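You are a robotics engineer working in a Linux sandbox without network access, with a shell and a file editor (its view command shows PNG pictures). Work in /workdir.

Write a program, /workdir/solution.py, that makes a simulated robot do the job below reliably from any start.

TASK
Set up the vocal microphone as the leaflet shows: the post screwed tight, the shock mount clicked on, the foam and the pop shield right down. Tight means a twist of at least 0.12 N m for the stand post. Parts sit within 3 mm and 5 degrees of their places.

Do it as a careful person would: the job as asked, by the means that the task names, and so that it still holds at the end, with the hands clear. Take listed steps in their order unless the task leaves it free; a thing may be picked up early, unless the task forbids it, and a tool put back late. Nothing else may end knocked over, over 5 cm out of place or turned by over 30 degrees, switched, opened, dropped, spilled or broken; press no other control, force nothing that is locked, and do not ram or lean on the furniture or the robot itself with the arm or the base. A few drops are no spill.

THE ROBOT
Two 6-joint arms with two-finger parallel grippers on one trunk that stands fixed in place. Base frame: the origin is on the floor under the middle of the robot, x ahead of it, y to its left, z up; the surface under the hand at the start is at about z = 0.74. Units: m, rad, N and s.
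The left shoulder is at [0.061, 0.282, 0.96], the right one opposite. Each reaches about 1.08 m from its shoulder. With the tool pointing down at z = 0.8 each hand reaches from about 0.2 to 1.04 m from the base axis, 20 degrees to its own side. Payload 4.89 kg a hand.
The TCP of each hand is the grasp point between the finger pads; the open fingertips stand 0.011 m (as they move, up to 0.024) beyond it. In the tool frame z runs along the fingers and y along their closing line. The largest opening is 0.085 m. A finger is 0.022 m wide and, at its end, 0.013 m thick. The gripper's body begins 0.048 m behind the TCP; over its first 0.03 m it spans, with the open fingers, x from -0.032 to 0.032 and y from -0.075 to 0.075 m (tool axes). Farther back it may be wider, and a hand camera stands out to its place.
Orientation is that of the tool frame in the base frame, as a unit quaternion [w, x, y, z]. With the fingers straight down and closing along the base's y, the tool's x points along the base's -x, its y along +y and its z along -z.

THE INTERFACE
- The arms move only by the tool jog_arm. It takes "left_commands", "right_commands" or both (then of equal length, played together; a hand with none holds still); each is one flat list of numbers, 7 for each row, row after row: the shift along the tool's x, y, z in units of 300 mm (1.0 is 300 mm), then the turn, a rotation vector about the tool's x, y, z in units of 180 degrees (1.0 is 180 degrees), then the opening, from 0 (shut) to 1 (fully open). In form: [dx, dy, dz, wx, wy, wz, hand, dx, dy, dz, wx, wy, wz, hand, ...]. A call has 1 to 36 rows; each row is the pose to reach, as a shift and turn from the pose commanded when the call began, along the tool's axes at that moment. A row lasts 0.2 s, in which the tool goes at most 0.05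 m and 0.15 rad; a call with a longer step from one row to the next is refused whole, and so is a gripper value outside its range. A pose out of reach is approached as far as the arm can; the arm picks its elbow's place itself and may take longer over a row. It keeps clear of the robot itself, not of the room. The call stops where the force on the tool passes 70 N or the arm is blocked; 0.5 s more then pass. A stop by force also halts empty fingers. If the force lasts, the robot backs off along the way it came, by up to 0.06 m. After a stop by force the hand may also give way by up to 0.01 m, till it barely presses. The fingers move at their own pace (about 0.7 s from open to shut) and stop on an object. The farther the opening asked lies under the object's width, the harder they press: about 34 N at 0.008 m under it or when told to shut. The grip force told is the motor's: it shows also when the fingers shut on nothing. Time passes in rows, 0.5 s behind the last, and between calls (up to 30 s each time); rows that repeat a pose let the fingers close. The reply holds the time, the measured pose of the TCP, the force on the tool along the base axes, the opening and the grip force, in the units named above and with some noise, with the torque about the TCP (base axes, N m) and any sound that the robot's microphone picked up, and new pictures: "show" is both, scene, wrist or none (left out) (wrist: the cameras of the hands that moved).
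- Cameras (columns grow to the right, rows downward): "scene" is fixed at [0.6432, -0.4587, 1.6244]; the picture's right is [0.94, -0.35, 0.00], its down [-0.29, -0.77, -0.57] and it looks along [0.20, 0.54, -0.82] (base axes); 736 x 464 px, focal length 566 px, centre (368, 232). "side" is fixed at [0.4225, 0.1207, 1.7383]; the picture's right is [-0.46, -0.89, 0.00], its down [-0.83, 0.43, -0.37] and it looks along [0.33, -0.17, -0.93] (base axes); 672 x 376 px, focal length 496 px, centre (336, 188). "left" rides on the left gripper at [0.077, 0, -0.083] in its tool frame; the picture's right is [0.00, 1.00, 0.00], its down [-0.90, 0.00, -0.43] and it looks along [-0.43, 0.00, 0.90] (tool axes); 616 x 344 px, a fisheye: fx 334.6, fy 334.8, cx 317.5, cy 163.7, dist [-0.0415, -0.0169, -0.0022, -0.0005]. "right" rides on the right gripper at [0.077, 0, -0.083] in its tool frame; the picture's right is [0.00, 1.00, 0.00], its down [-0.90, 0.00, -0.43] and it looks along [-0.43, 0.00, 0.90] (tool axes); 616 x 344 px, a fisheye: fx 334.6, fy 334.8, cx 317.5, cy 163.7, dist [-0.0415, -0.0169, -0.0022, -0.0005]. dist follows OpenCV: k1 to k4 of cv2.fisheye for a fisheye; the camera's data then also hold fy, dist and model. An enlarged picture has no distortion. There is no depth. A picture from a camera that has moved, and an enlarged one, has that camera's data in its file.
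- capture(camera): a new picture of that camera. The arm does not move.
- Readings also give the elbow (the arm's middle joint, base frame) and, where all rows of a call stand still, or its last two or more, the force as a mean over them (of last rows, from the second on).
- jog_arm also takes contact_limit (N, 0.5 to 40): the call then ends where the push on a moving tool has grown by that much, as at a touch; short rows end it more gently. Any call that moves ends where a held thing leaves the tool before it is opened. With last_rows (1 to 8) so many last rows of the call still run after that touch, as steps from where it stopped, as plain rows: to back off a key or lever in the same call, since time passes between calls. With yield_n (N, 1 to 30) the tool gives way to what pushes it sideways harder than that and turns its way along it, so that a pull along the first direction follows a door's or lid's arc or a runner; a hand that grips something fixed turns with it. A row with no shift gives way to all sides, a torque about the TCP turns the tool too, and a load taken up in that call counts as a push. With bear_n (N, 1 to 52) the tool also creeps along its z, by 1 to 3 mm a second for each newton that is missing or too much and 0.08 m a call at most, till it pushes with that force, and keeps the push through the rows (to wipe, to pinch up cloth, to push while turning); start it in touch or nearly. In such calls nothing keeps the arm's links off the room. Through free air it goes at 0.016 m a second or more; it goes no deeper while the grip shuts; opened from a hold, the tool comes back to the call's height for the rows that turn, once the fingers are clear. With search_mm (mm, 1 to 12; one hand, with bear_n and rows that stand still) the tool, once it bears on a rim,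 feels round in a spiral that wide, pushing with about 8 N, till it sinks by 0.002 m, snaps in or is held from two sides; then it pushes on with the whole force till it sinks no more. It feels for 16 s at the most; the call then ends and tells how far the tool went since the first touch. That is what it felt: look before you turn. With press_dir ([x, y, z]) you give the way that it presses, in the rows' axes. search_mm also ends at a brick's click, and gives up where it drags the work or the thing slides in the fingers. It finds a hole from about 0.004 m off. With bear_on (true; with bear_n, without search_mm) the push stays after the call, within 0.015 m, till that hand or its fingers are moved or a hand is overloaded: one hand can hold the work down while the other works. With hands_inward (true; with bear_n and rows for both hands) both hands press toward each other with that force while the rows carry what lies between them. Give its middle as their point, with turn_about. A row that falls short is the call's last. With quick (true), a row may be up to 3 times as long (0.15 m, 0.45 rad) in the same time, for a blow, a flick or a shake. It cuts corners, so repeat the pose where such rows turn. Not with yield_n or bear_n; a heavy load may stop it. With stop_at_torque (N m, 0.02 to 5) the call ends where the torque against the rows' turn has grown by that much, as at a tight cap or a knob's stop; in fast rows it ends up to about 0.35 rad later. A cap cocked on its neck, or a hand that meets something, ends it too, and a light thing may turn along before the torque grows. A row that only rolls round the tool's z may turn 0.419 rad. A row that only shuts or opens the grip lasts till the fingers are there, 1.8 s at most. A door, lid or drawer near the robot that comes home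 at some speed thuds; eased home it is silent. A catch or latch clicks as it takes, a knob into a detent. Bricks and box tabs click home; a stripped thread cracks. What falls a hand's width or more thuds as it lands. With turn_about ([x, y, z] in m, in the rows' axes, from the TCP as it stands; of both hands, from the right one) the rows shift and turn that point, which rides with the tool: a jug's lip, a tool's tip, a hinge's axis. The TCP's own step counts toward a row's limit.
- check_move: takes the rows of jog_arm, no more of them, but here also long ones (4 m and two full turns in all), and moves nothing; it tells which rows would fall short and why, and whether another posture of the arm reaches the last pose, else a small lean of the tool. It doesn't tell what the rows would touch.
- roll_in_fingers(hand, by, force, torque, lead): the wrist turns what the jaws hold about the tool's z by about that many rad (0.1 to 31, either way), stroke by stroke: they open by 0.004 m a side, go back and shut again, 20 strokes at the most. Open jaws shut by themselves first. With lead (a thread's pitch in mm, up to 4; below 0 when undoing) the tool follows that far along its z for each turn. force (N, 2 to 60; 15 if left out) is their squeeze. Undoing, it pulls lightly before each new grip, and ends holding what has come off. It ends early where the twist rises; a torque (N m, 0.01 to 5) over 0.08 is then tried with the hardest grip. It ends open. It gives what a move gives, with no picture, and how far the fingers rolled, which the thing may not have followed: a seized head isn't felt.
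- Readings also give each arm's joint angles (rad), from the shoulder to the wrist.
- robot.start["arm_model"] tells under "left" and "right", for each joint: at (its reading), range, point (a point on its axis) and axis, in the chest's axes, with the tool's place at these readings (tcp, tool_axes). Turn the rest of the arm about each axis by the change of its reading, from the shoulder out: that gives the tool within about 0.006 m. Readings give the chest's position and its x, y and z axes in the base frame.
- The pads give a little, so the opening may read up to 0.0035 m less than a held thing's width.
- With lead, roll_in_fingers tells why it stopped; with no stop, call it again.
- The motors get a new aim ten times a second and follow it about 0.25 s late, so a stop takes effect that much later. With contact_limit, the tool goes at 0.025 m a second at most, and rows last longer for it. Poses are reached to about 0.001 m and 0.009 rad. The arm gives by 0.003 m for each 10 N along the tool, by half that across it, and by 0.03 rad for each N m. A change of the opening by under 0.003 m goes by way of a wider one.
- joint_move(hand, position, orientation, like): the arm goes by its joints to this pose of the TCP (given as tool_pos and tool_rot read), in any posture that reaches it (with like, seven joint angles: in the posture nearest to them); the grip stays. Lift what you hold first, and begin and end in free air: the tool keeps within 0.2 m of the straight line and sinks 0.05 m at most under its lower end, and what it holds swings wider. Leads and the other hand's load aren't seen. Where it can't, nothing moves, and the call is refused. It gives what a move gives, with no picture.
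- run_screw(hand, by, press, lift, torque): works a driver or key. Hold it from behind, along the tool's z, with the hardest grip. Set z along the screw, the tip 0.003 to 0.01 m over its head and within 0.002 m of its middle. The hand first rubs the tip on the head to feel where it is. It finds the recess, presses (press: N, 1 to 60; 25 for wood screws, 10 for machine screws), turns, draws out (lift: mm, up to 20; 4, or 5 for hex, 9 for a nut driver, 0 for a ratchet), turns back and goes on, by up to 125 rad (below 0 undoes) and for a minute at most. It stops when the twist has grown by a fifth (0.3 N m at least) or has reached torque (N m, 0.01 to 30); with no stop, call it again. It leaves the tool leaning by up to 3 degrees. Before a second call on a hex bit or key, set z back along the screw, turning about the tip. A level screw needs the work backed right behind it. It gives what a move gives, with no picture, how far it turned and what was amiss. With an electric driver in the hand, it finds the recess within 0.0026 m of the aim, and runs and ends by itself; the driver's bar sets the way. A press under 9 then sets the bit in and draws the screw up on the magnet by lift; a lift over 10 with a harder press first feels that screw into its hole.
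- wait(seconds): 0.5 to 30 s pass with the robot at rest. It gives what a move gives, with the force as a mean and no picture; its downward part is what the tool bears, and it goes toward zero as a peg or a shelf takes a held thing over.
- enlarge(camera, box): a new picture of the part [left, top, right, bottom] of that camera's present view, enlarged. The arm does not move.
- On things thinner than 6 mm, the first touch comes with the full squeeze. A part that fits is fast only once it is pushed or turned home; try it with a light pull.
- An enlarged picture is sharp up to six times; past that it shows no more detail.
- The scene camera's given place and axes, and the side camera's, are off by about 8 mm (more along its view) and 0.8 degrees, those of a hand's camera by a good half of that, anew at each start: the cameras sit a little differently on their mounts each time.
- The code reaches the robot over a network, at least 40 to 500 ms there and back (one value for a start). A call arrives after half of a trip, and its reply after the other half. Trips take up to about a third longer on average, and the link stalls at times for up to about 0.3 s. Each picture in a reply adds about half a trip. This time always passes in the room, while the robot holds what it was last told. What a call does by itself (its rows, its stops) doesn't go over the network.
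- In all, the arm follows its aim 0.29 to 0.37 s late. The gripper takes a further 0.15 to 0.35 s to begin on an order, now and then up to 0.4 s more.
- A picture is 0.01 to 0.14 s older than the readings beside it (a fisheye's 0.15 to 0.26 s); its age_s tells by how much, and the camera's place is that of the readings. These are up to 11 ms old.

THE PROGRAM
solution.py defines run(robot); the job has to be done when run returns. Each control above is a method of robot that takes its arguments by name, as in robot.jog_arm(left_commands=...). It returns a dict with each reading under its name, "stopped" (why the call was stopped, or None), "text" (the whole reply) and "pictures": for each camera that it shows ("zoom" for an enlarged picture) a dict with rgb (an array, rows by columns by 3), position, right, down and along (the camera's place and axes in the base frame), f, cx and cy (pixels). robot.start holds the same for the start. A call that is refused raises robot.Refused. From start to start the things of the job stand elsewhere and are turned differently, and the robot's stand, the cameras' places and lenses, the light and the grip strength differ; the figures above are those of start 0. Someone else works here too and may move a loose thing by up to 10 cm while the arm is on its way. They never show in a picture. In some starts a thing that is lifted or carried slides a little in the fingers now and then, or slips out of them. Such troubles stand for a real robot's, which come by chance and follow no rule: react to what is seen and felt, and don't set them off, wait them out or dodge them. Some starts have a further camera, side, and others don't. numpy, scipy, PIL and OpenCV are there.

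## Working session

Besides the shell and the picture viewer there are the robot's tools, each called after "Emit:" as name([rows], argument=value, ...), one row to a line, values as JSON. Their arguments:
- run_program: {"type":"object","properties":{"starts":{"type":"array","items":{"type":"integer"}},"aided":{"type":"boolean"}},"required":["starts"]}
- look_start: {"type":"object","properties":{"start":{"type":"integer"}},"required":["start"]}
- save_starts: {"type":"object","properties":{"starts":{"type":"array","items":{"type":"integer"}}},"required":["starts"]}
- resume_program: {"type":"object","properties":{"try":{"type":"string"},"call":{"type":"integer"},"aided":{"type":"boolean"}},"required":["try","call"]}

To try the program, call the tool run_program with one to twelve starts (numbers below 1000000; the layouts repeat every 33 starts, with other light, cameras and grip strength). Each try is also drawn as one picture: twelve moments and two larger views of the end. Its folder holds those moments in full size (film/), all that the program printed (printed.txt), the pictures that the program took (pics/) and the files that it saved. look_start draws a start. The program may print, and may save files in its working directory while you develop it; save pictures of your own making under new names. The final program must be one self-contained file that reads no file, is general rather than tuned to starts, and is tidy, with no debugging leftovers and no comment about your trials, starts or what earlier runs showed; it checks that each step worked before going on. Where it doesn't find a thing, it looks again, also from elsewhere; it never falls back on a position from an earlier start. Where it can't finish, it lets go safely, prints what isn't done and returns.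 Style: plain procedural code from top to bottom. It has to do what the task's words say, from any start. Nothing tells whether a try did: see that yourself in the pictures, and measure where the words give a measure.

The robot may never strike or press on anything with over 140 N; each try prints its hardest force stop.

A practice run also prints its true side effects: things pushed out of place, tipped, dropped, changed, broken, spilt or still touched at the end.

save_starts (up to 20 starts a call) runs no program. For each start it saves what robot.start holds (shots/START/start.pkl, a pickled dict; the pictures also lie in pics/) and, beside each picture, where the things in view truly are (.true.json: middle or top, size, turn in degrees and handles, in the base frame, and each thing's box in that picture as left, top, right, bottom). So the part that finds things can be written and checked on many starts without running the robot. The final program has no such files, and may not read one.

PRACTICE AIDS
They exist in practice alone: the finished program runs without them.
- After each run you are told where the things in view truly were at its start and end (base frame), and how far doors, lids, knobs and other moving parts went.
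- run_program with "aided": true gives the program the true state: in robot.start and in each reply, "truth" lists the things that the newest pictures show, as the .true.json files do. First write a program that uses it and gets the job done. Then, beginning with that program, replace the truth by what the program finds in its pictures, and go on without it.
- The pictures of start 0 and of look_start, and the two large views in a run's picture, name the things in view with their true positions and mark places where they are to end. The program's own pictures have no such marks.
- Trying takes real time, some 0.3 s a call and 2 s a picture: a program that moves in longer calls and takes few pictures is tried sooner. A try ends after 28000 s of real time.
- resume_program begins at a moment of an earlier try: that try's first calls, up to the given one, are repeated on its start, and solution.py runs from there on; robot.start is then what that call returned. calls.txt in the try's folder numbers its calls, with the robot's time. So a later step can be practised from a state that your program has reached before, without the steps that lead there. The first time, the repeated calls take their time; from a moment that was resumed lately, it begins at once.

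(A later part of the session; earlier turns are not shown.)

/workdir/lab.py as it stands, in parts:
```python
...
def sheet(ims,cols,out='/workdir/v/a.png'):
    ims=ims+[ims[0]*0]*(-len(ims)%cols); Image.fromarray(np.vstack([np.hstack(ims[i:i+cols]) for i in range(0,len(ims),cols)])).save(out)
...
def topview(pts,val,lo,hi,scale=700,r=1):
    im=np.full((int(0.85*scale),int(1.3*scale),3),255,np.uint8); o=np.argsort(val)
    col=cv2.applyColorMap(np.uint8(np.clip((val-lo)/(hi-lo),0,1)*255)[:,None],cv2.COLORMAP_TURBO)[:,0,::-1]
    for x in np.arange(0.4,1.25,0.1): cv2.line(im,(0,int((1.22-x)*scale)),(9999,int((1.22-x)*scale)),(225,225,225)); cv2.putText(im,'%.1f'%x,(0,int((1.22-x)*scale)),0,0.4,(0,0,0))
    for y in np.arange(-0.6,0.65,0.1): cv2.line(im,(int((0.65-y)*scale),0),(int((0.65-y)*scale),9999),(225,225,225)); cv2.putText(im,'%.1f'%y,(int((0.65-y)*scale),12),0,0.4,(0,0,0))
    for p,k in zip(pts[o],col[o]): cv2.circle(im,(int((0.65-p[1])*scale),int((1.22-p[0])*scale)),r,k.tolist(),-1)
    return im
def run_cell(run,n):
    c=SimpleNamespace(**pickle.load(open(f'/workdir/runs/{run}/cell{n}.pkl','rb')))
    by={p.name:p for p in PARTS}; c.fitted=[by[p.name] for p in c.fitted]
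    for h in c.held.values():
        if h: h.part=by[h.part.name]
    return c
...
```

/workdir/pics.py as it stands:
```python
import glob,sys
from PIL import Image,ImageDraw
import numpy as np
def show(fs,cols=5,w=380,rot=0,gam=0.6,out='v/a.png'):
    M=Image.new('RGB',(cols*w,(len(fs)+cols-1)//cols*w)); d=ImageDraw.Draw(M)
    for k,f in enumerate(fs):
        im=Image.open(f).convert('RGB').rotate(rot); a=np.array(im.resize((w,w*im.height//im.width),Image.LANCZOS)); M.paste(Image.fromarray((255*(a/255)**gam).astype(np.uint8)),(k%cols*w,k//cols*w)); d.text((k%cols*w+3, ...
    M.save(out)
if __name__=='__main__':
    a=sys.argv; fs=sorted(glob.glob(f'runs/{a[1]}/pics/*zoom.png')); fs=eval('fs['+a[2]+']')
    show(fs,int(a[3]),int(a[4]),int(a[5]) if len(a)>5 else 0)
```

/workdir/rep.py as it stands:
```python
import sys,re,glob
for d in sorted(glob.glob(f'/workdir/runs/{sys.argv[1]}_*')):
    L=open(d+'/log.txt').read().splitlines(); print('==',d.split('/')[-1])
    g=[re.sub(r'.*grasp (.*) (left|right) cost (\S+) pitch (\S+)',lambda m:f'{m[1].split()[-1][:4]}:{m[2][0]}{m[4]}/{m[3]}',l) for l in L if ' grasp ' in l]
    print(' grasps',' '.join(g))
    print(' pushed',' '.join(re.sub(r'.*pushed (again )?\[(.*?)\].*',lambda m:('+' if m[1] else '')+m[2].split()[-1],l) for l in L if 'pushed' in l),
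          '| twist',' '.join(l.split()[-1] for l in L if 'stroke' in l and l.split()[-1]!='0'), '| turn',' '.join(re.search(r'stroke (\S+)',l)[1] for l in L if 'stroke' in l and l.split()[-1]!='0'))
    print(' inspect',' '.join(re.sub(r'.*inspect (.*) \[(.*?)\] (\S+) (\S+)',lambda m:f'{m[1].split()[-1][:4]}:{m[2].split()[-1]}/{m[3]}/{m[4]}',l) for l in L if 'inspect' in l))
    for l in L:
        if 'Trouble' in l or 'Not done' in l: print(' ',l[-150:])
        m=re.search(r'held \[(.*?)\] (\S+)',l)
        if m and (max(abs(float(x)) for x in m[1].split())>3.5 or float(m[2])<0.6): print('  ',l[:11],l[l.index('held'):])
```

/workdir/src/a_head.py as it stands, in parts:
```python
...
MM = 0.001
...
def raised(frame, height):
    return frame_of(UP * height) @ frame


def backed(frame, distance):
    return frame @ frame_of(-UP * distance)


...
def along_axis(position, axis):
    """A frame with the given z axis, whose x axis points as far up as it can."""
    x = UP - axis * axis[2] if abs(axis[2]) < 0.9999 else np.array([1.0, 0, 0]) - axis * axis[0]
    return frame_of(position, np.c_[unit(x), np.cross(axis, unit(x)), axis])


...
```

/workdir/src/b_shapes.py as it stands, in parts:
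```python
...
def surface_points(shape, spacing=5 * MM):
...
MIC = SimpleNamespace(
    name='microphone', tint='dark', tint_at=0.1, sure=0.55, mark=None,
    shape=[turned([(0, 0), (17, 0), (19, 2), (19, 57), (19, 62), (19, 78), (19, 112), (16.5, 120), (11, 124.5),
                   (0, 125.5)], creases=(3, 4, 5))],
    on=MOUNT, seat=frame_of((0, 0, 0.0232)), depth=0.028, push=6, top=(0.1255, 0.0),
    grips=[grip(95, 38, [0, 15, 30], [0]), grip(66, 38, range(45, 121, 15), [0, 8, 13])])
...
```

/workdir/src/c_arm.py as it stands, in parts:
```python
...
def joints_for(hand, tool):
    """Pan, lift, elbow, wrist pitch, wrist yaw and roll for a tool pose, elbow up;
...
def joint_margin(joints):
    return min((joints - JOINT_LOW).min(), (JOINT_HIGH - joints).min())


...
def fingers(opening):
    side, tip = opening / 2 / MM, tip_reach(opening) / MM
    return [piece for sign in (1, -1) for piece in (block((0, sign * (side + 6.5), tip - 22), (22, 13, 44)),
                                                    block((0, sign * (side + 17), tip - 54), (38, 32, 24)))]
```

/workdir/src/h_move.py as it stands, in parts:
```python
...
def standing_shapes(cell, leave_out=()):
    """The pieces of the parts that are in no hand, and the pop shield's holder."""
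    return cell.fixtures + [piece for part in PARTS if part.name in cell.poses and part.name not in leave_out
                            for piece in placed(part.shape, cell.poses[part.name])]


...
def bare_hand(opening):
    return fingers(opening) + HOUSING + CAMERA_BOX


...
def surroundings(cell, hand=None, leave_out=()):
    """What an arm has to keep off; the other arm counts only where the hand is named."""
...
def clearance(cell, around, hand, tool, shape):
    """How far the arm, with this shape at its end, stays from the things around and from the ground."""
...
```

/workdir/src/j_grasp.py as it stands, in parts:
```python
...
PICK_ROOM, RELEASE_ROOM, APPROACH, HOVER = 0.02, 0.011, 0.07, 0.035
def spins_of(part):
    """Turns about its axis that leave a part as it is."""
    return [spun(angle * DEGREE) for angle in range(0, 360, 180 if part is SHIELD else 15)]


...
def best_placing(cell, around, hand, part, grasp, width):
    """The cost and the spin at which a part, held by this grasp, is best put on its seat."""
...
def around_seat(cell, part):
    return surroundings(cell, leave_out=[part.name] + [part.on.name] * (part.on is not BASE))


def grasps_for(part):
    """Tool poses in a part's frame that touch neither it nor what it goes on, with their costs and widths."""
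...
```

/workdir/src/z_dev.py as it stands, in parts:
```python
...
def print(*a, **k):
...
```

Emit:
run_program(starts=[33,37,47,54,55,59])

```text
start 33: the program ran to its end; ended at 808 s after 328 calls; force stops 0; side effects: none; picture: runs/026_start33/film.png
truly, at the start (base frame, m): round stand base middle [0.661, 0.019, 0.769], turned 12.0 degrees; vocal microphone middle [0.89, -0.209, 0.762], turned 3.0 degrees; foam windscreen middle [0.868, 0.301, 0.768], turned 171.0 degrees; pop shield middle [0.8, 0.201, 0.864], turned -90.0 degrees; stand post middle [0.604, -0.14, 0.778], turned -29.0 degrees; shock mount middle [0.778, -0.17, 0.766], turned -79.0 degrees; synthesiser tuning knob middle [0.725, -0.287, 0.803], turned to -0.0 degrees (shut -135.0, open 135.0); microphone work board middle [0.74, 0.055, 0.757], turned -90.0 degrees; synthesiser speed knob middle [0.725, -0.359, 0.803], turned to -0.0 degrees (shut -135.0, open 135.0); desk synthesiser middle [0.673, -0.395, 0.769], turned -90.0 degrees; synthesiser brightness knob middle [0.725, -0.431, 0.803], turned to -0.0 degrees (shut -135.0, open 135.0)
truly, at the end (base frame, m): round stand base middle [0.66, 0.018, 0.769], turned 12.0 degrees; vocal microphone middle [0.66, 0.018, 0.92], turned 61.0 degrees; foam windscreen middle [0.661, 0.018, 0.962], turned 105.0 degrees; pop shield middle [0.602, 0.006, 0.88], turned -168.0 degrees; stand post middle [0.66, 0.018, 0.811], turned 71.0 degrees; shock mount middle [0.66, 0.018, 0.859], turned -142.0 degrees
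truly, parts that move: synthesiser tuning knob turns from -135 (shut) to 135 (open) degrees: -0 at the start, -0 to -0 on the way, -0 at the end; synthesiser speed knob turns from -135 (shut) to 135 (open) degrees: -0 at the start, -0 to -0 on the way, -0 at the end; synthesiser brightness knob turns from -135 (shut) to 135 (open) degrees: -0 at the start, -0 to -0 on the way, -0 at the end
Trouble: the left hand falls short of its goal: stopped in row 8 (left hand): the force on the tool changed by as much as was asked; the com
Trouble: the pop shield does not go on
real 1266 s

start 37: the program ran to its end; ended at 909 s after 336 calls; force stops 0; side effects: none; picture: runs/026_start37/film.png
truly, at the start (base frame, m): round stand base middle [0.625, 0.136, 0.769], turned 136.0 degrees; vocal microphone middle [0.98, -0.083, 0.759], turned 73.0 degrees; foam windscreen middle [0.593, -0.091, 0.786], turned -109.0 degrees; pop shield middle [0.818, 0.191, 0.864], turned -94.0 degrees; stand post middle [0.695, -0.14, 0.778], turned -64.0 degrees; shock mount middle [0.755, -0.074, 0.778], turned 32.0 degrees; synthesiser tuning knob middle [0.725, -0.287, 0.803], turned to -0.0 degrees (shut -135.0, open 135.0); synthesiser speed knob middle [0.725, -0.359, 0.803], turned to -0.0 degrees (shut -135.0, open 135.0); desk synthesiser middle [0.673, -0.395, 0.769], turned -90.0 degrees; synthesiser brightness knob middle [0.725, -0.431, 0.803], turned to -0.0 degrees (shut -135.0, open 135.0); microphone work board middle [0.748, 0.049, 0.757], turned -94.0 degrees; blue patch plug middle [0.826, -0.237, 0.746], turned -90.0 degrees; blue patch plug middle [0.826, -0.203, 0.746], turned -90.0 degrees; purple patch plug middle [0.826, -0.273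, 0.746], turned -90.0 degrees; synthesiser loudness knob middle [0.725, -0.503, 0.803], turned to -0.0 degrees (shut -135.0, open 135.0); purple patch plug middle [0.826, -0.307, 0.746], turned -90.0 degrees
truly, at the end (base frame, m): round stand base middle [0.626, 0.137, 0.769], turned 136.0 degrees; vocal microphone middle [0.98, -0.083, 0.759], turned 73.0 degrees; foam windscreen middle [0.593, -0.091, 0.786], turned -109.0 degrees; pop shield middle [0.819, 0.192, 0.864], turned -94.0 degrees; stand post middle [0.626, 0.137, 0.811], turned -25.0 degrees; shock mount middle [0.626, 0.137, 0.859], turned 51.0 degrees
truly, parts that move: synthesiser tuning knob turns from -135 (shut) to 135 (open) degrees: -0 at the start, -0 to -0 on the way, -0 at the end; synthesiser speed knob turns from -135 (shut) to 135 (open) degrees: -0 at the start, -0 to -0 on the way, -0 at the end; synthesiser brightness knob turns from -135 (shut) to 135 (open) degrees: -0 at the start, -0 to -0 on the way, -0 at the end; synthesiser loudness knob turns from -135 (shut) to 135 (open) degrees: -0 at the start, -0 to -0 on the way, -0 at the end
Trouble: row 1 steps farther than a row can; nothing moved
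Trouble: no hand can get at the microphone
Trouble: no hand can get at the microphone
Trouble: no hand can get at the microphone
Trouble: no hand can get at the microphone
Trouble: no hand can get at the microphone
Trouble: no hand can get at the microphone
Trouble: no hand can get at the microphone
Not done: microphone, foam, pop shield
real 1312 s

start 47: the program ran to its end; ended at 632 s after 256 calls; force stops 0; side effects: none; picture: runs/026_start47/film.png
truly, at the start (base frame, m): round stand base middle [0.838, 0.029, 0.769], turned 178.0 degrees; vocal microphone middle [0.959, -0.156, 0.814], turned -34.0 degrees; foam windscreen middle [0.88, -0.209, 0.774], turned 179.0 degrees; pop shield middle [0.893, 0.159, 0.864], turned -91.0 degrees; stand post middle [0.702, -0.215, 0.778], turned -164.0 degrees; shock mount middle [0.786, -0.145, 0.778], turned -55.0 degrees; desk synthesiser middle [0.773, -0.445, 0.769], turned -90.0 degrees; synthesiser tuning knob middle [0.825, -0.337, 0.803], turned to -0.0 degrees (shut -135.0, open 135.0); synthesiser speed knob middle [0.825, -0.409, 0.803], turned to -0.0 degrees (shut -135.0, open 135.0); synthesiser brightness knob middle [0.825, -0.481, 0.803], turned to -0.0 degrees (shut -135.0, open 135.0); synthesiser loudness knob middle [0.825, -0.553, 0.803], turned to -0.0 degrees (shut -135.0, open 135.0); microphone work board middle [0.832, 0.013, 0.757], turned -91.0 degrees
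truly, at the end (base frame, m): round stand base middle [0.836, 0.03, 0.769], turned 178.0 degrees; vocal microphone middle [0.836, 0.03, 0.92], turned -21.0 degrees; foam windscreen middle [0.836, 0.03, 0.962], turned -76.0 degrees; pop shield middle [0.895, 0.028, 0.88], turned 178.0 degrees; stand post middle [0.836, 0.03, 0.811], turned -53.0 degrees; shock mount middle [0.836, 0.03, 0.859], turned -75.0 degrees
truly, parts that move: synthesiser tuning knob turns from -135 (shut) to 135 (open) degrees: -0 at the start, -0 to -0 on the way, -0 at the end; synthesiser speed knob turns from -135 (shut) to 135 (open) degrees: -0 at the start, -0 to -0 on the way, -0 at the end; synthesiser brightness knob turns from -135 (shut) to 135 (open) degrees: -0 at the start, -0 to -0 on the way, -0 at the end; synthesiser loudness knob turns from -135 (shut) to 135 (open) degrees: -0 at the start, -0 to -0 on the way, -0 at the end
Trouble: the shock mount is no longer where it was
real 1022 s

start 54: the program ran to its end; ended at 572 s after 207 calls; force stops 0; side effects: none; picture: runs/026_start54/film.png
truly, at the start (base frame, m): round stand base middle [0.661, 0.185, 0.769], turned -26.0 degrees; vocal microphone middle [0.907, 0.013, 0.814], turned 59.0 degrees; foam windscreen middle [0.874, 0.181, 0.786], turned 107.0 degrees; pop shield middle [0.85, 0.251, 0.864], turned -90.0 degrees; stand post middle [0.597, -0.014, 0.778], turned 126.0 degrees; shock mount middle [0.771, -0.121, 0.763], turned -83.0 degrees; synthesiser tuning knob middle [0.775, -0.237, 0.803], turned to -0.0 degrees (shut -135.0, open 135.0); synthesiser speed knob middle [0.775, -0.309, 0.803], turned to -0.0 degrees (shut -135.0, open 135.0); desk synthesiser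 middle [0.723, -0.345, 0.769], turned -90.0 degrees; synthesiser brightness knob middle [0.775, -0.381, 0.803], turned to -0.0 degrees (shut -135.0, open 135.0); synthesiser loudness knob middle [0.775, -0.453, 0.803], turned to -0.0 degrees (shut -135.0, open 135.0); blue patch plug middle [0.876, -0.153, 0.746], turned -90.0 degrees; blue patch plug middle [0.876, -0.187, 0.746], turned -90.0 degrees; purple patch plug middle [0.876, -0.223, 0.746], turned -90.0 degrees; purple patch plug middle [0.876, -0.257, 0.746], turned -90.0 degrees
truly, at the end (base frame, m): round stand base middle [0.663, 0.186, 0.769], turned -26.0 degrees; vocal microphone middle [0.663, 0.186, 0.92], turned 74.0 degrees; foam windscreen middle [0.664, 0.186, 0.962], turned 63.0 degrees; pop shield middle [0.612, 0.211, 0.88], turned -26.0 degrees; stand post middle [0.663, 0.186, 0.811], turned 107.0 degrees; shock mount middle [0.663, 0.186, 0.859], turned 46.0 degrees
truly, parts that move: synthesiser tuning knob turns from -135 (shut) to 135 (open) degrees: -0 at the start, -0 to -0 on the way, -0 at the end; synthesiser speed knob turns from -135 (shut) to 135 (open) degrees: -0 at the start, -0 to -0 on the way, -0 at the end; synthesiser brightness knob turns from -135 (shut) to 135 (open) degrees: -0 at the start, -0 to -0 on the way, -0 at the end; synthesiser loudness knob turns from -135 (shut) to 135 (open) degrees: -0 at the start, -0 to -0 on the way, -0 at the end
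real 919 s

start 55: the program ran to its end; ended at 724 s after 279 calls; force stops 0; side effects: none; picture: runs/026_start55/film.png
truly, at the start (base frame, m): round stand base middle [0.667, 0.084, 0.769], turned 176.0 degrees; vocal microphone middle [0.967, -0.122, 0.795], turned 17.0 degrees; foam windscreen middle [0.839, -0.084, 0.786], turned -71.0 degrees; pop shield middle [0.797, 0.16, 0.864], turned -91.0 degrees; stand post middle [0.62, -0.222, 0.778], turned -60.0 degrees; shock mount middle [0.688, -0.127, 0.778], turned -55.0 degrees; synthesiser tuning knob middle [0.725, -0.337, 0.803], turned to -0.0 degrees (shut -135.0, open 135.0); synthesiser speed knob middle [0.725, -0.409, 0.803], turned to -0.0 degrees (shut -135.0, open 135.0); desk synthesiser middle [0.673, -0.445, 0.769], turned -90.0 degrees; synthesiser brightness knob middle [0.725, -0.481, 0.803], turned to -0.0 degrees (shut -135.0, open 135.0); blue patch plug middle [0.826, -0.253, 0.746], turned -90.0 degrees; blue patch plug middle [0.826, -0.287, 0.746], turned -90.0 degrees; purple patch plug middle [0.826, -0.323, 0.746], turned -90.0 degrees; purple patch plug middle [0.826, -0.357, 0.746], turned -90.0 degrees; yellow patch plug middle [0.826, -0.393, 0.746], turned -90.0 degrees; microphone work board middle [0.733, 0.014, 0.757], turned -91.0 degrees
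truly, at the end (base frame, m): round stand base middle [0.666, 0.084, 0.769], turned 176.0 degrees; vocal microphone middle [0.665, 0.084, 0.92], turned -23.0 degrees; foam windscreen middle [0.664, 0.083, 0.962], turned -47.0 degrees; pop shield middle [0.722, 0.08, 0.88], turned 176.0 degrees; stand post middle [0.666, 0.084, 0.811], turned 34.0 degrees; shock mount middle [0.666, 0.084, 0.859], turned -54.0 degrees
truly, parts that move: synthesiser tuning knob turns from -135 (shut) to 135 (open) degrees: -0 at the start, -0 to -0 on the way, -0 at the end; synthesiser speed knob turns from -135 (shut) to 135 (open) degrees: -0 at the start, -0 to -0 on the way, -0 at the end; synthesiser brightness knob turns from -135 (shut) to 135 (open) degrees: -0 at the start, -0 to -0 on the way, -0 at the end
Trouble: the left hand falls short of its goal: stopped in row 12 (left hand): the force on the tool changed by as much as was asked; the co
Trouble: the right hand falls short of its goal: stopped in row 16 (right hand): the force on the tool changed by as much as was asked; the 
real 1083 s

start 59: the program ran to its end; ended at 507 s after 213 calls; force stops 0; side effects: none; picture: runs/026_start59/film.png
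truly, at the start (base frame, m): round stand base middle [0.777, 0.08, 0.769], turned -41.0 degrees; vocal microphone middle [0.828, -0.105, 0.814], turned 115.0 degrees; foam windscreen middle [0.633, -0.061, 0.786], turned -8.0 degrees; pop shield middle [0.801, 0.216, 0.864], turned -91.0 degrees; stand post middle [0.575, -0.051, 0.79], turned -97.0 degrees; shock mount middle [0.728, -0.065, 0.778], turned -91.0 degrees; synthesiser tuning knob middle [0.725, -0.287, 0.803], turned to -0.0 degrees (shut -135.0, open 135.0); synthesiser speed knob middle [0.725, -0.359, 0.803], turned to -0.0 degrees (shut -135.0, open 135.0); synthesiser brightness knob middle [0.725, -0.431, 0.803], turned to -0.0 degrees (shut -135.0, open 135.0); desk synthesiser middle [0.673, -0.395, 0.769], turned -90.0 degrees; synthesiser loudness knob middle [0.725, -0.503, 0.803], turned to -0.0 degrees (shut -135.0, open 135.0); purple patch plug middle [0.826, -0.307, 0.746], turned -90.0 degrees; purple patch plug middle [0.826, -0.273, 0.746], turned -90.0 degrees; yellow patch plug middle [0.826, -0.343, 0.746], turned -90.0 degrees; yellow patch plug middle [0.826, -0.377, 0.746], turned -90.0 degrees; blue patch plug middle [0.826, -0.237, 0.746], turned -90.0 degrees
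truly, at the end (base frame, m): round stand base middle [0.77, 0.078, 0.769], turned -45.0 degrees; vocal microphone middle [0.771, 0.078, 0.92], turned 130.0 degrees; foam windscreen middle [0.771, 0.077, 0.962], turned 53.0 degrees; pop shield middle [0.73, 0.119, 0.88], turned -45.0 degrees; stand post middle [0.77, 0.078, 0.811], turned -121.0 degrees; shock mount middle [0.77, 0.078, 0.859], turned -60.0 degrees
truly, parts that move: synthesiser tuning knob turns from -135 (shut) to 135 (open) degrees: -0 at the start, -0 to -0 on the way, -0 at the end; synthesiser speed knob turns from -135 (shut) to 135 (open) degrees: -0 at the start, -0 to -0 on the way, -0 at the end; synthesiser brightness knob turns from -135 (shut) to 135 (open) degrees: -0 at the start, -0 to -0 on the way, -0 at the end; synthesiser loudness knob turns from -135 (shut) to 135 (open) degrees: -0 at the start, -0 to -0 on the way, -0 at the end
real 880 s
```

```bash
cd /workdir; python rep.py 026 | cut -c1-220; grep -A60 "The foam is on" runs/026_start33/log.txt | cut -c1-150
```

```text
== 026_start33
 grasps post:l0/4.14 moun:r0/0.65 micr:r45/2.53 foam:l30/1.77 shie:l0/3.77 shie:r60/8.81 shie:r0/6.08
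 pushed 6.4 0.1 0.1 0.3 18.5 18. 18.4 18.4 0.4 -0.2 1.5 +1.2 | twist 0.212 | turn 21.5
 inspect post:5.3/0.2/0.79 post:-0./0.2/0.85 moun:0.1/0.2/0.85 micr:-0.2/0.3/0.82 foam:0.2/0.4/0.95 shie:-0.4/3.0/0.83 shie:-0.2/3.1/0.84 shie:-0.2/0.9/0.72
   row 8 (left hand): the force on the tool changed by as much as was asked; the commanded pose now lies on the row's line, as far along as the tool got
   [ 863  529] held [-0.3  0.1 -7. ] 0.82 218 off [-0.9 -0.8 45.9] 0.5
  [1011  610] Trouble: the pop shield does not go on
   [1086  667] held [  0.4  -0.9 -15.4] 0.53 231 off [ 0.9  2.5 37.4] 0.2
   [1101  674] held [ 12.3 -68.6  20.3] 0.54 165 off [ -2.  -69.5  43.1] 16.6
   [1115  680] held [-11.7  62.4  -2.3] 0.81 230 off [ 2.2 63.5 20.7] 14.4
== 026_start37
 grasps post:r0/4.3 moun:r0/0.85 moun:r0/0.85
 pushed 6.5 -0.2 | twist 0.175 | turn 22.1
 inspect post:5.6/0.1/0.86 post:0.2/0.1/0.84 moun:-0.2/0.5/0.86
  [ 546  297] Trouble: row 1 steps farther than a row can; nothing moved
  [ 762  447] Trouble: no hand can get at the microphone
  [ 871  531] Trouble: no hand can get at the microphone
  [ 967  607] Trouble: no hand can get at the microphone
  [1067  683] Trouble: no hand can get at the microphone
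  [1153  760] Trouble: no hand can get at the microphone
  [1234  836] Trouble: no hand can get at the microphone
  [1312  909] Trouble: no hand can get at the microphone
  [1312  909] Not done: microphone, foam, pop shield
== 026_start47
 grasps post:l0/3.88 moun:r15/1.45 moun:r15/0.85 micr:r30/0.81 foam:r15/1.54 shie:l45/5.6
 pushed 6.2 0.3 0.1 0.3 0.3 | twist 0.168 | turn 22.2
 inspect post:5.4/0.1/0.85 post:0.2/0.1/0.87 moun:0.1/0.1/0.84 micr:-0.2/0.1/0.92 foam:0.1/0.1/0.94 shie:-0.1/1.2/0.89
  [ 551  310] Trouble: the shock mount is no longer where it was
== 026_start54
 grasps post:l0/3.8 moun:r60/2.12 micr:r30/0.79 foam:r45/2.12 shie:l0/3.82
 pushed 6.3 0.1 -0. -0. 2. +1.9 | twist 0.175 | turn 22.5
 inspect post:4.9/0.1/0.84 post:0.1/0.2/0.82 moun:0.2/0.1/0.86 micr:0.1/0.3/0.89 foam:0.2/0.8/0.95 shie:-0.3/0.1/0.8
   [ 301  135] held [-0.2  0.4  0.1] 0.55 54 off [-0.4  0.3 17. ] 0.7
== 026_start55
 grasps post:l0/1.9 moun:l0/0.91 moun:r0/0.42 micr:r60/2.46 micr:r75/3.12 foam:r0/0.45 shie:l0/3.63
 pushed 6.2 -0.5 -0.2 -0.2 1.9 +1.5 | twist 0.177 | turn 23.3
 inspect post:5.8/0.1/0.83 post:0.4/0.2/0.83 moun:-0./0.2/0.85 micr:-0.3/0.3/0.8 foam:0.1/0.1/0.95 shie:0.1/0.2/0.83
  row 12 (left hand): the force on the tool changed by as much as was asked; the commanded pose now lies on the row's line, as far along as the tool got
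  ow 16 (right hand): the force on the tool changed by as much as was asked; the commanded pose now lies on the row's line, as far along as the tool got
   [ 896  580] held [ 0.4  0.3 -6.6] 0.73 209 off [ 0.1  2.1 56.6] 5.9
   [ 972  635] held [5.4 2.5 0.8] 0.92 143 off [-5.7 -4.4 90.1] 2.0
== 026_start59
 grasps post:l0/3.7 moun:l0/1.13 micr:r15/0.52 foam:l0/0.7 shie:l0/3.82
 pushed 5.4 -0.4 0.1 -0.2 2.3 +2.2 | twist 0.178 | turn 22.9
 inspect post:5.1/0.3/0.81 post:0.1/0.2/0.86 moun:-0.2/0.3/0.86 micr:-0.1/0.2/0.9 foam:-0.4/0.5/0.95 shie:-0.2/0.1/0.82
   [ 274  118] held [ 0.3 -0.8 -1.1] 0.48 66 off [ 0.5  1.2 46.7] 2.6
[ 720  430] The foam is on.
[ 721  430] grasp pop shield left cost 3.77 pitch 0
[ 731  441] close pop shield [ 0.2  1.2 -0.1] 0.98 99
   reach [-0.1 -0.5 -0.7] [-4. -4.  3.]
[ 773  467]  stack [-0.4  0.2  0. ] 0.3 0.76 635 held [ 1.4  1.4 -2. ] 0.63 221 off [ 1.5  0.3 50.3] 0.0
   reach [-0.2  0.   2.4] [4. 0. 2.]
[ 777  470] Trouble: the left hand falls short of its goal: stopped in row 8 (left hand): the force on the tool changed by as much as was asked; the c
[ 841  514] found base (array([0.6597, 0.0185, 0.752 ]), 0) 0.68 1279
[ 863  529]  stack [-0.1 -0.5  0. ] -1.1 0.77 626 held [-0.3  0.1 -7. ] 0.82 218 off [-0.9 -0.8 45.9] 0.5
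   reach [0.7 0.1 0.6] [-0. -6. -6.]
[ 869  532]  stack [0.  0.1 0. ] 0.5 0.77 611 held [-0.1  0.2  0.2] 0.78 245 off [ 0.6 -0.8 23.8] 0.3
   reach [ 0.5  0.2 -0.3] [-0. -5. -4.]
[ 873  536] pushed [ 0.2  0.2 18.5] [0.0, 0.5, 1.2] 0 stopped in row 6 (le
[ 878  537]  stack [ 0.  -0.1  0. ] -0.1 0.77 609 held [ 0.2  0.  -0.5] 0.79 240 off [ 0.3  0.3 26. ] 0.3
   reach [ 0.2  0.2 -0.1] [-0. -2. -2.]
[ 883  541] pushed [ 0.1  0.2 18. ] [-0.3, -0.4, 0.5] 0 stopped in row 7 (le
[ 917  560]  stack [-0.   0.2  0. ] -0.0 0.75 606 held [-0.7 -0.8  0.2] 0.78 239 off [ 2.6  0.7 22.6] 0.1
   reach [ 0.6 -0.1  0.5] [ 0.  0. -0.]
[ 924  562]  stack [0.1 0.  0. ] -0.1 0.75 605 held [0.3 0.2 0.1] 0.8 243 off [ 0.8 -0.1 23.7] 0.1
   reach [-0.1 -0.2 -0.4] [ 0.  0. -0.]
[ 929  566] pushed [-0.6 -0.3 18.4] [0.0, 0.5, 1.3] 0 stopped in row 6 (le
[ 967  585]  stack [-0.1 -0.   0. ] -0.0 0.76 602 held [ 0.3  0.4 -0.1] 0.78 246 off [-0.4  2.6 22.7] 0.1
   reach [-0.  -0.6 -0.7] [ 0. -0.  0.]
[ 974  587]  stack [-0.1 -0.1  0. ] -0.2 0.76 606 held [0.3 0.2 0.2] 0.8 248 off [ 0.4 -0.6 22.5] 0.2
   reach [-0.1  0.4 -0.2] [ 0. -0.  0.]
[ 980  591] pushed [-0.3  0.4 18.4] [-0.2, -0.2, 1.1] 0 stopped in row 6 (le
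[1011  610] Trouble: the pop shield does not go on
[1065  651] found base (array([0.6597, 0.0187, 0.752 ]), 0) 0.7 1280
[1086  667]  stack [-0.  -0.5  0. ] 2.2 0.81 609 held [  0.4  -0.9 -15.4] 0.53 231 off [ 0.9  2.5 37.4] 0.2
   reach [ 0.6 -0.5 -0.2] [1. 3. 3.]
[1101  674]  stack [-0.  0.  0.] -0.1 0.82 593 held [ 12.3 -68.6  20.3] 0.54 165 off [ -2.  -69.5  43.1] 16.6
   reach [ 0.8  0.6 -0. ] [-2. -3.  2.]
[1115  680]  stack [ 0.6 -0.2  0. ] -0.0 0.86 495 held [-11.7  62.4  -2.3] 0.81 230 off [ 2.2 63.5 20.7] 14.4
   reach [ 0.1 -0.2 -0.3] [-5. -2. -0.]
[1126  685]  stack [-0.5  0.4  0. ] 0.2 0.81 591 held [-0.4  0.5  0.2] 0.74 226 off [ 1.3 -0.3 22.8] 0.2
   reach [ 0.2  0.2 -0.4] [-4. -1. -0.]
[1132  691] pushed [-0.   0.1  0.4] [1.1, 0.3, -0.2] 0 stopped in row 15 (l
[1142  698]  stack [ 0.  -0.3  0. ] -0.3 0.87 575 inspect pop shield [-0.4  0.3 -0.4] 3.0 0.83
[1145  698] grasp pop shield right cost 8.81 pitch 60
[1155  711] close pop shield [-1.5 -0.6  0.1] 0.81 147
   reach [ 1.4 -0.7 -0.4] [ 4. -4.  4.]
   reach2 [ 0.3  0.4 -0.5]
[1177  729]  stack [-0.  -0.3  0. ] -0.0 0.86 520 held [ 0.8 -0.9  0.4] 0.8 187 off [ 0.1 -0.1 53.4] 0.4
   reach [ 0.2  0.2 -0. ] [-3.  5. -0.]
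[1184  733]  stack [0.1 0.1 0. ] -0.1 0.87 509 held [-0.1  0.1  0.3] 0.81 197 off [ 0.1  0.1 23.3] 0.4
   reach [0.  0.1 0.3] [-2.  4. -0.]
[1190  739] pushed [-0.4  0.1 -0.2] [0.6, -0.1, -0.1] 0 stopped in row 16 (r
[1199  746]  stack [-0.4  0.1  0. ] 0.2 0.88 801 inspect pop shield [ 0.3 -0.2 -0.2] 3.1 0.84
[1202  746] grasp pop shield right cost 6.08 pitch 0
[1214  762] close pop shield [0.6 1.1 0.1] 0.92 155
   reach [-0.6  0.2  0.1] [ 1. -4. -2.]
[1234  779]  stack [0.6 0.5 0. ] 0.3 0.79 611 held [-0.1 -1.3 -0.2] 0.79 211 off [-0.6 -2.1 53.2] 0.4
   reach [-0.4  0.7 -0.5] [ 1. -2. -3.]
[1240  782]  stack [ 0.  -0.2  0. ] -0.1 0.82 622 held [ 0.2 -0.6  0.8] 0.78 232 off [ 0.1  0.7 23.3] 0.2
   reach [-0.1  0.7  0.2] [ 1. -2. -2.]
[1246  788] pushed [ 0.1 -0.2  1.5] [0.6, -0.4, 1.9] 0 stopped in row 15 (r
[1248  789] pushed again [0.2 0.3 1.2] [-0.5, -0.7, 1.6]
[1258  797]  stack [ 0.1 -0.1  0. ] -0.0 0.82 641 inspect pop shield [ 0.7 -0.2 -0.2] 0.9 0.72
[1258  797] The pop shield is on.
```

```bash
cd /workdir; ls runs/026_start33/pics | grep png | tail -62 | cut -c1-3| tr '\n' ' '; grep -n enlarge runs/026_start33/calls.txt | tail -62 | awk '{printf "%s ", $2}'
```

```text
180 181 186 194 195 197 198 205 206 211 220 221 229 231 233 235 237 239 245 246 248 249 253 254 260 261 263 264 270 271 273 274 285 287 289 291 293 295 301 302 304 305 307 308 310 311 319 320 324 333 334 336 337 344 345 350 357 358 360 361 369 370 367.8 367.9 386.2 410.5 410.7 413.8 413.9 430.1 430.2 441.1 467.0 467.1 492.2 495.1 497.9 501.1 504.0 507.8 529.0 529.2 531.9 532.1 537.2 537.3 560.0 560.1 562.2 562.3 585.0 585.1 587.1 587.3 629.6 632.6 635.4 638.5 641.5 645.3 667.0 667.2 673.9 674.0 680.2 680.4 685.5 685.6 698.6 698.7 710.8 729.5 729.6 732.8 733.0 745.9 746.0 762.2 779.2 779.3 782.2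 782.3 796.8 797.0 
```

```bash
cd /workdir; python -c "
from pics import *
show(['runs/026_start33/pics/%d_zoom.png'%k for k in (221,246,249,254,220,248,302,305)],4,440)"
```

```text
(no output)
```

View /workdir/v/a.png

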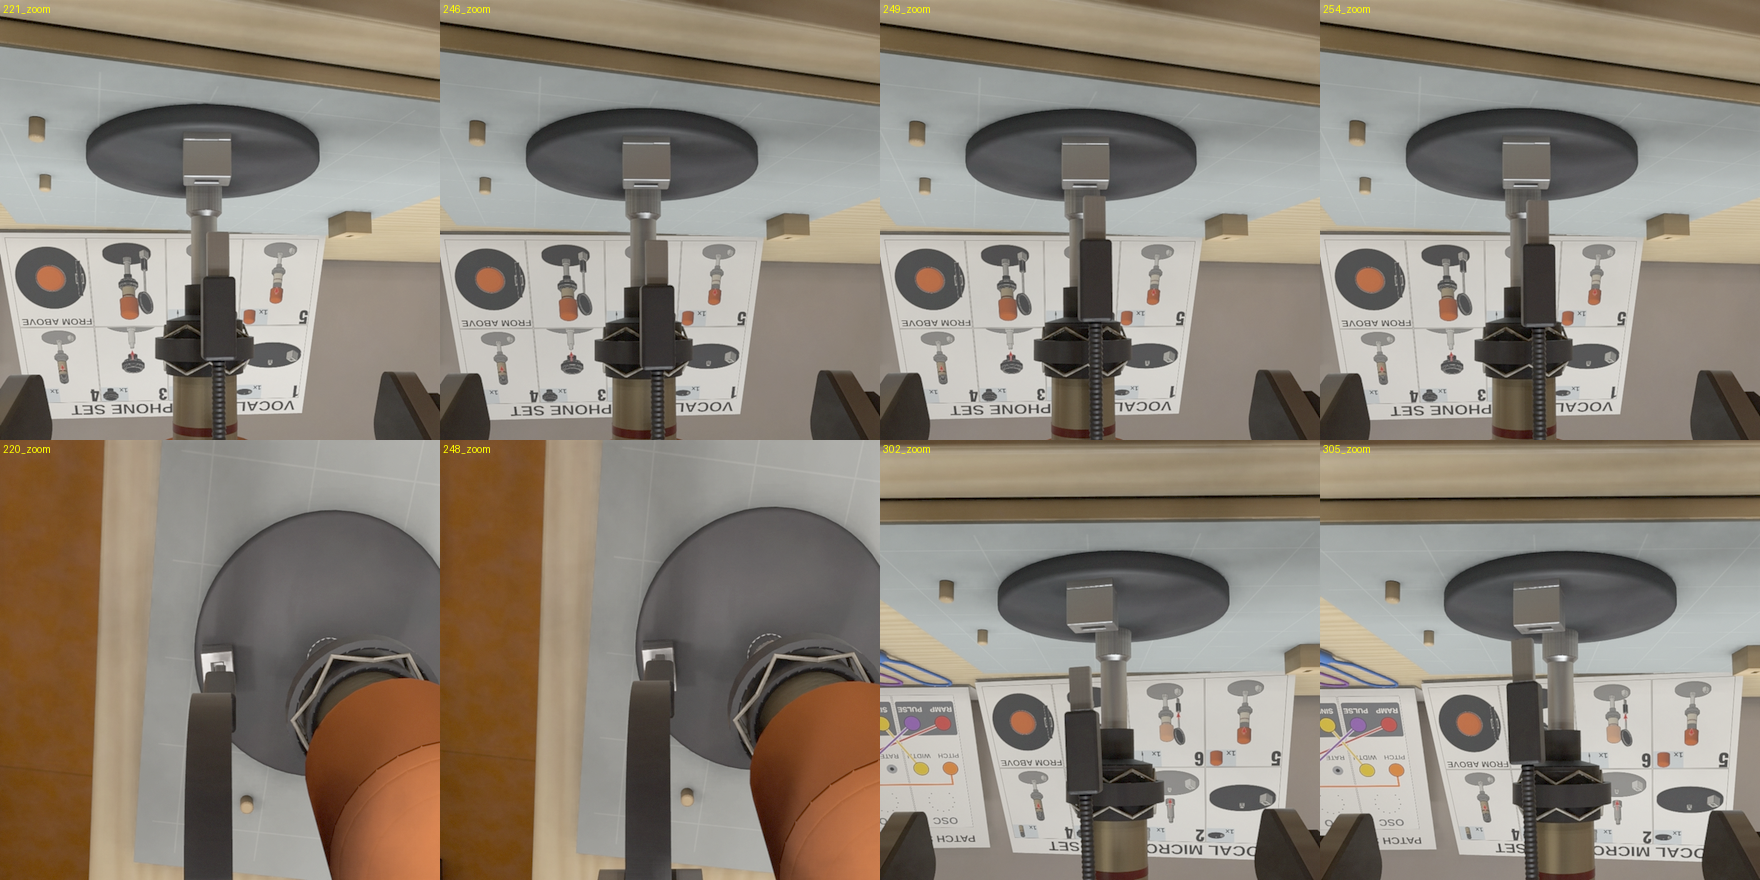

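```bash
cd /workdir; grep -B8 -A8 "row 1 steps" runs/026_start37/log.txt | cut -c1-150; grep -A8 "mount is on" runs/026_start37/log.txt | cut -c1-150; echo; grep -B4 -A8 "Trouble" runs/026_start55/log.txt | cut -c1-150;  echo; grep -B18 -A1 "post is on" runs/026_start59/log.txt | cut -c1-150
```

```text
[ 421  218]  stroke 12.6 [-5.1, -2.7, 0.1] 0.0214 0
[ 449  235]  stroke 16.8 [-3.0, 1.1, 0.2] 0.0214 0
[ 475  251]  stroke 21.0 [4.6, 1.9, -0.8] 0.0219 0
[ 515  273] twists [0.14, 0.13, 0.13, 0.18, 0.18, 0.17, 0.14, 0.18, 0.2]
[ 515  273]  stroke 22.1 [0.8, -0.4, 0.1] 0.0216 0.175
[ 533  287]  stack [1.1 0.2 0. ] -0.5 0.85 393 inspect post [-0.2  0.5  0.2] 0.1 0.84
[ 533  287] The post is on.
[ 538  287] grasp shock mount right cost 0.85 pitch 0
[ 546  297] Trouble: row 1 steps farther than a row can; nothing moved
[ 657  381] found base (array([0.6257, 0.1369, 0.752 ]), 0) 0.8 2301
[ 658  381] found pop shield (array([0.8186, 0.1885, 0.7517]), 2) 0.86 2271
[ 660  381] found foam (array([ 0.5928, -0.0909,  0.752 ]), 0) 0.98 732
[ 661  381] found microphone (array([ 0.9193, -0.0654,  0.7588]), 90) 0.81 1601
[ 666  381] found shock mount (array([ 0.7554, -0.0746,  0.752 ]), 0) 0.79 1362
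[ 676  381] grasp shock mount right cost 0.85 pitch 0
[ 697  405] close shock mount [-0.2  0.2 -0. ] 0.91 124
   reach [ 0.6  1.3 -1.8] [ 2.  0. -3.]
[ 759  447] The shock mount is on.
[ 762  447] Trouble: no hand can get at the microphone
[ 860  531] found base (array([0.6257, 0.1367, 0.752 ]), 0) 0.73 2285
[ 861  531] found pop shield (array([0.8185, 0.1885, 0.7517]), 2) 0.85 2275
[ 862  531] found foam (array([ 0.5927, -0.0909,  0.752 ]), 0) 0.98 735
[ 865  531] found microphone (array([ 0.9193, -0.0655,  0.759 ]), 90) 0.8 1608
[ 871  531] Trouble: no hand can get at the microphone
[ 957  607] found base (array([0.6257, 0.1368, 0.752 ]), 0) 0.73 2295
[ 959  607] found pop shield (array([0.8184, 0.1881, 0.7518]), 2) 0.86 2276

[ 513  290] The post is on.
[ 519  290] grasp shock mount left cost 0.91 pitch 0
[ 537  308] close shock mount [-0.3 -0.  -0. ] 0.87 126
   reach [-0.1 -0.3 25.9] [-4.  5.  1.]
[ 541  311] Trouble: the left hand falls short of its goal: stopped in row 12 (left hand): the force on the tool changed by as much as was asked; the 
[ 634  383] found base (array([0.6659, 0.0837, 0.752 ]), 0) 0.79 2516
[ 636  383] found pop shield (array([0.7965, 0.1576, 0.7518]), 2) 0.89 2215
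[ 638  383] found foam (array([ 0.8394, -0.0843,  0.752 ]), 0) 0.97 961
[ 639  383] found microphone (array([ 0.9219, -0.1187,  0.7513]), 46) 0.8 1318
[ 647  383] found shock mount (array([ 0.7299, -0.0883,  0.752 ]), 0) 0.81 1293
[ 651  383] grasp shock mount right cost 0.42 pitch 0
[ 670  406] close shock mount [-0.   0.1 -0. ] 0.84 124
   reach [-1.4  1.5  2. ] [ 2. -1.  2.]
--
[ 731  446] The shock mount is on.
[ 736  446] grasp microphone right cost 2.46 pitch 60
[ 754  462] close microphone [-0.4  1.1 -0.2] 0.9 165
   reach [-0.3 -1.9  3.5] [-0.  2.  0.]
[ 758  466] Trouble: the right hand falls short of its goal: stopped in row 16 (right hand): the force on the tool changed by as much as was asked; th
[ 844  537] found base (array([0.666 , 0.0839, 0.752 ]), 0) 0.73 2523
[ 845  537] found pop shield (array([0.7966, 0.1575, 0.7518]), 2) 0.88 2217
[ 846  537] found foam (array([ 0.8395, -0.0843,  0.752 ]), 0) 0.97 964
[ 849  537] found microphone (array([ 0.9227, -0.1187,  0.7526]), 51) 0.78 1321
[ 854  537] grasp microphone right cost 3.12 pitch 75
[ 870  557] close microphone [-0.   1.4 -0.3] 0.86 169
   reach [ 1.6  0.3 -0.3] [ 4.  0. -1.]
   reach2 [-0.1 -0.2 -0.5]

[ 274  118]  stack [-0.3 -0.3  0. ] -0.0 0.93 423 held [ 0.3 -0.8 -1.1] 0.48 66 off [ 0.5  1.2 46.7] 2.6
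   reach [-0.2 -1.8 -1.7] [-0. -4. -0.]
   reach2 [-0.3 -0.4 -1.1]
[ 288  124]  stack [ 0.4 -0.   0. ] -0.1 0.9 392 held [ 0.  -0.6  0.3] 0.64 63 off [ 0.3 -1.2 16.3] 0.9
   reach [-0.2 -0.5 -0.3] [ 5.  4. -0.]
[ 294  128] pushed [ 0.2 -0.3  5.4] [0.6, -0.4, -1.0] 0 stopped in row 8 (le
[ 320  142]  stack [-5.3 -0.6  0. ] -3.2 0.85 328 inspect post [-0.1  0.   5.1] 0.3 0.81
[ 335  156]  stack [-0.1 -0.5  0. ] -0.2 0.98 170    reach [-0.6 -1.2  0.5] [ 6. -2. -6.]
   reach2 [-0.6  0.6 -0.3]
[ 340  161] screw left -3.3 2.3 5.1
[ 360  174]  stroke 4.2 [6.0, 0.5, 0.1] 0.0216 0
[ 384  189]  stroke 8.4 [2.6, 1.3, 0.1] 0.0222 0
[ 409  204]  stroke 12.6 [2.5, 2.1, 0.2] 0.0216 0
[ 431  219]  stroke 16.8 [2.0, 0.9, 2.4] 0.0215 0
[ 458  235]  stroke 21.0 [0.3, -0.4, -0.1] 0.0218 0
[ 503  259] twists [0.11, 0.1, 0.09, 0.15, 0.14, 0.14, 0.16, 0.14, 0.17, 0.17, 0.17, 0.19, 0.23]
[ 503  259]  stroke 22.9 [-0.1, -0.6, 0.1] 0.0218 0.178
[ 517  269]  stack [-1.4 -0.1  0. ] 0.2 0.91 347 inspect post [-0.2 -0.3  0.1] 0.2 0.86
[ 517  269] The post is on.
[ 530  269] grasp shock mount left cost 1.13 pitch 0
```

View /workdir/runs/026_start37/film.png

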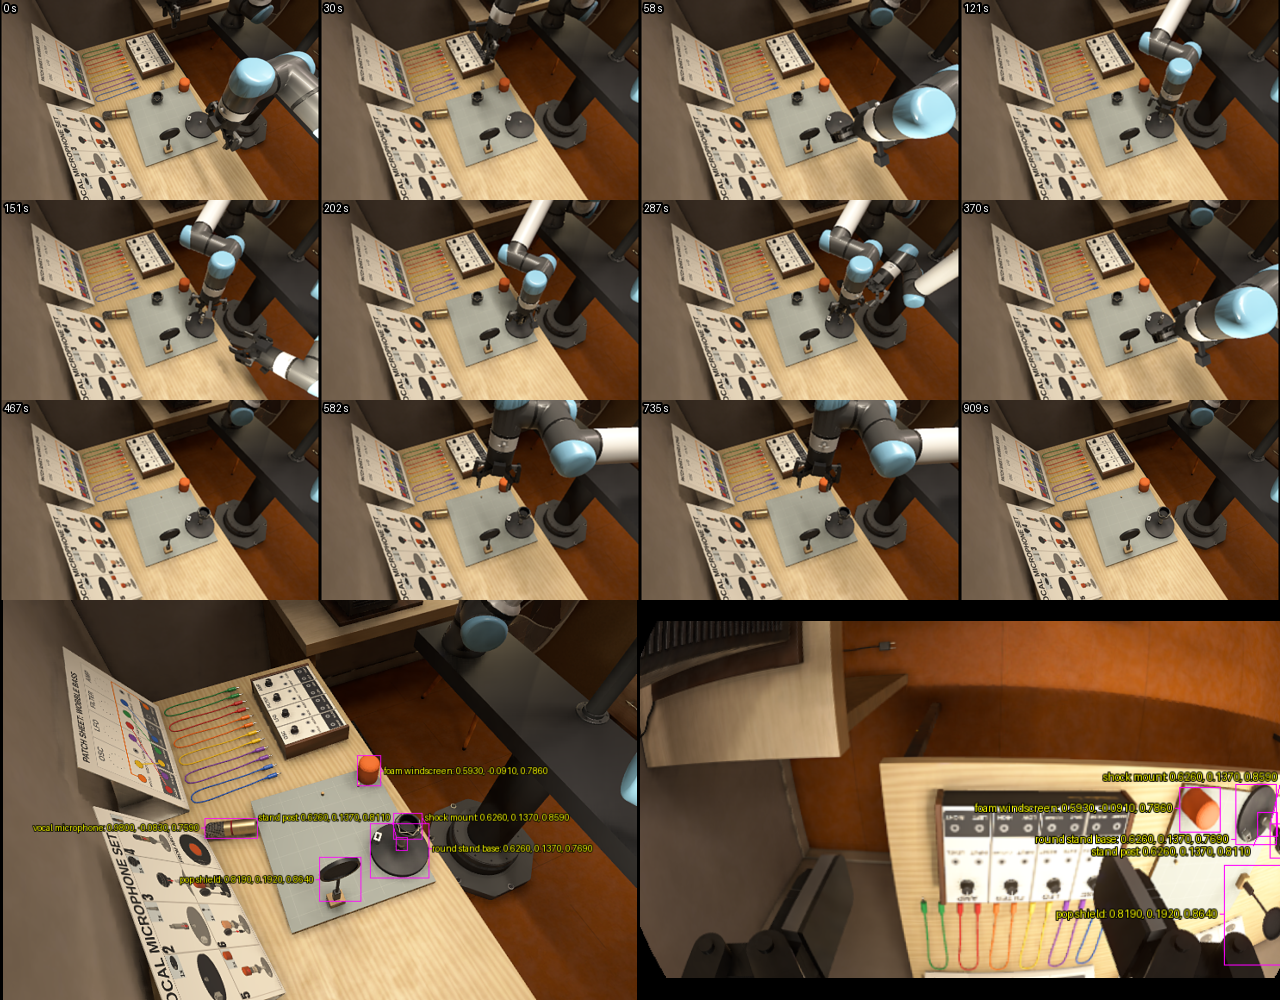

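```bash
cd /workdir; cat > t3.py <<'E'
from lab import *
c=run_cell('026_start37',5); part=MIC
print([p.name for p in c.fitted], c.poses['microphone'])
pose=c.poses[part.name]; pose=along_axis(pose[:3,3],pose[:3,2]); spins=spins_of(part)
here,there=surroundings(c,leave_out=[part.name]),around_seat(c,part)
for cost,grasp,width in grasps_for(part):
  pitch=np.degrees(np.arctan2(-grasp[0,2],-grasp[2,2]))
  if abs(pitch)<59: continue
  for hand in ['right']:
    best=(-9,None)
    for k,spin in enumerate(spins):
        tool=pose@spin@grasp
        ch=(tool,backed(tool,APPROACH/2),backed(tool,APPROACH),raised(tool,0.06))
        m=min(joint_margin(joints_for(hand,t)) for t in ch)
        if m<0.0: continue
        g=np.min([clearance(c,here,hand,t,bare_hand(width+PICK_ROOM)+fingers(width)) for t in ch],axis=0)
        if g.min()>best[0]: best=(g.min(),k,(g/MM).round(1),round(m,2))
    print(round(cost,2),round(pitch),hand,best[1:],round(best_placing(c,there,hand,part,grasp,width)[0],2))
im=topview(c.clutter,c.clutter[:,2],0.74,1.0,r=2); P=surface_points(standing_shapes(c)); im=np.minimum(im,topview(P,P[:,2],0,9)); sheet([im],1)
E
python t3.py
```

```text
['post', 'shock mount'] [[ 0.001 -0.287  0.958  0.919]
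 [-0.    -0.958 -0.287 -0.065]
 [ 1.     0.    -0.001  0.759]
 [ 0.     0.     0.     1.   ]]
2.09 -120 right (12, array([ 9.1, -5. ]), np.float64(0.23)) inf
2.57 -120 right (12, array([14.8,  1.9]), np.float64(0.26)) inf
2.87 -120 right (12, array([19.2,  6.2]), np.float64(0.27)) inf
1.83 -105 right (13, array([ 13.5, -12. ]), np.float64(0.18)) inf
2.31 -105 right (13, array([18.6, -4.5]), np.float64(0.21)) inf
2.61 -105 right (13, array([22.7,  0.1]), np.float64(0.22)) inf
1.57 -90 right (15, array([ 21.8, -23.4]), np.float64(0.24)) 1.75
2.05 -90 right (14, array([ 22.9, -10.6]), np.float64(0.01)) 1.76
2.35 -90 right (14, array([26.2, -6.3]), np.float64(0.03)) 1.8
1.31 -75 right (None,) 0.51
1.79 -75 right (None,) 0.53
2.09 -75 right (None,) 0.53
1.05 -60 right (None,) 0.17
1.53 -60 right (None,) 0.17
1.83 -60 right (None,) 0.18
1.05 60 right (None,) 0.88
1.53 60 right (None,) 0.89
1.83 60 right (None,) 0.9
1.31 75 right (None,) 2.23
1.79 75 right (None,) 2.19
2.09 75 right (None,) 2.16
1.57 90 right (3, array([ 21.8, -23.4]), np.float64(0.15)) inf
2.05 90 right (2, array([ 22.9, -10.6]), np.float64(0.01)) inf
2.35 90 right (2, array([26.2, -6.3]), np.float64(0.03)) inf
1.83 105 right (1, array([ 13.5, -12. ]), np.float64(0.18)) inf
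2.31 105 right (1, array([18.6, -4.5]), np.float64(0.21)) inf
2.61 105 right (1, array([22.7,  0.1]), np.float64(0.22)) inf
2.09 120 right (0, array([ 9.1, -5. ]), np.float64(0.23)) inf
2.57 120 right (0, array([14.8,  1.9]), np.float64(0.26)) inf
2.87 120 right (0, array([19.2,  6.2]), np.float64(0.27)) inf
```

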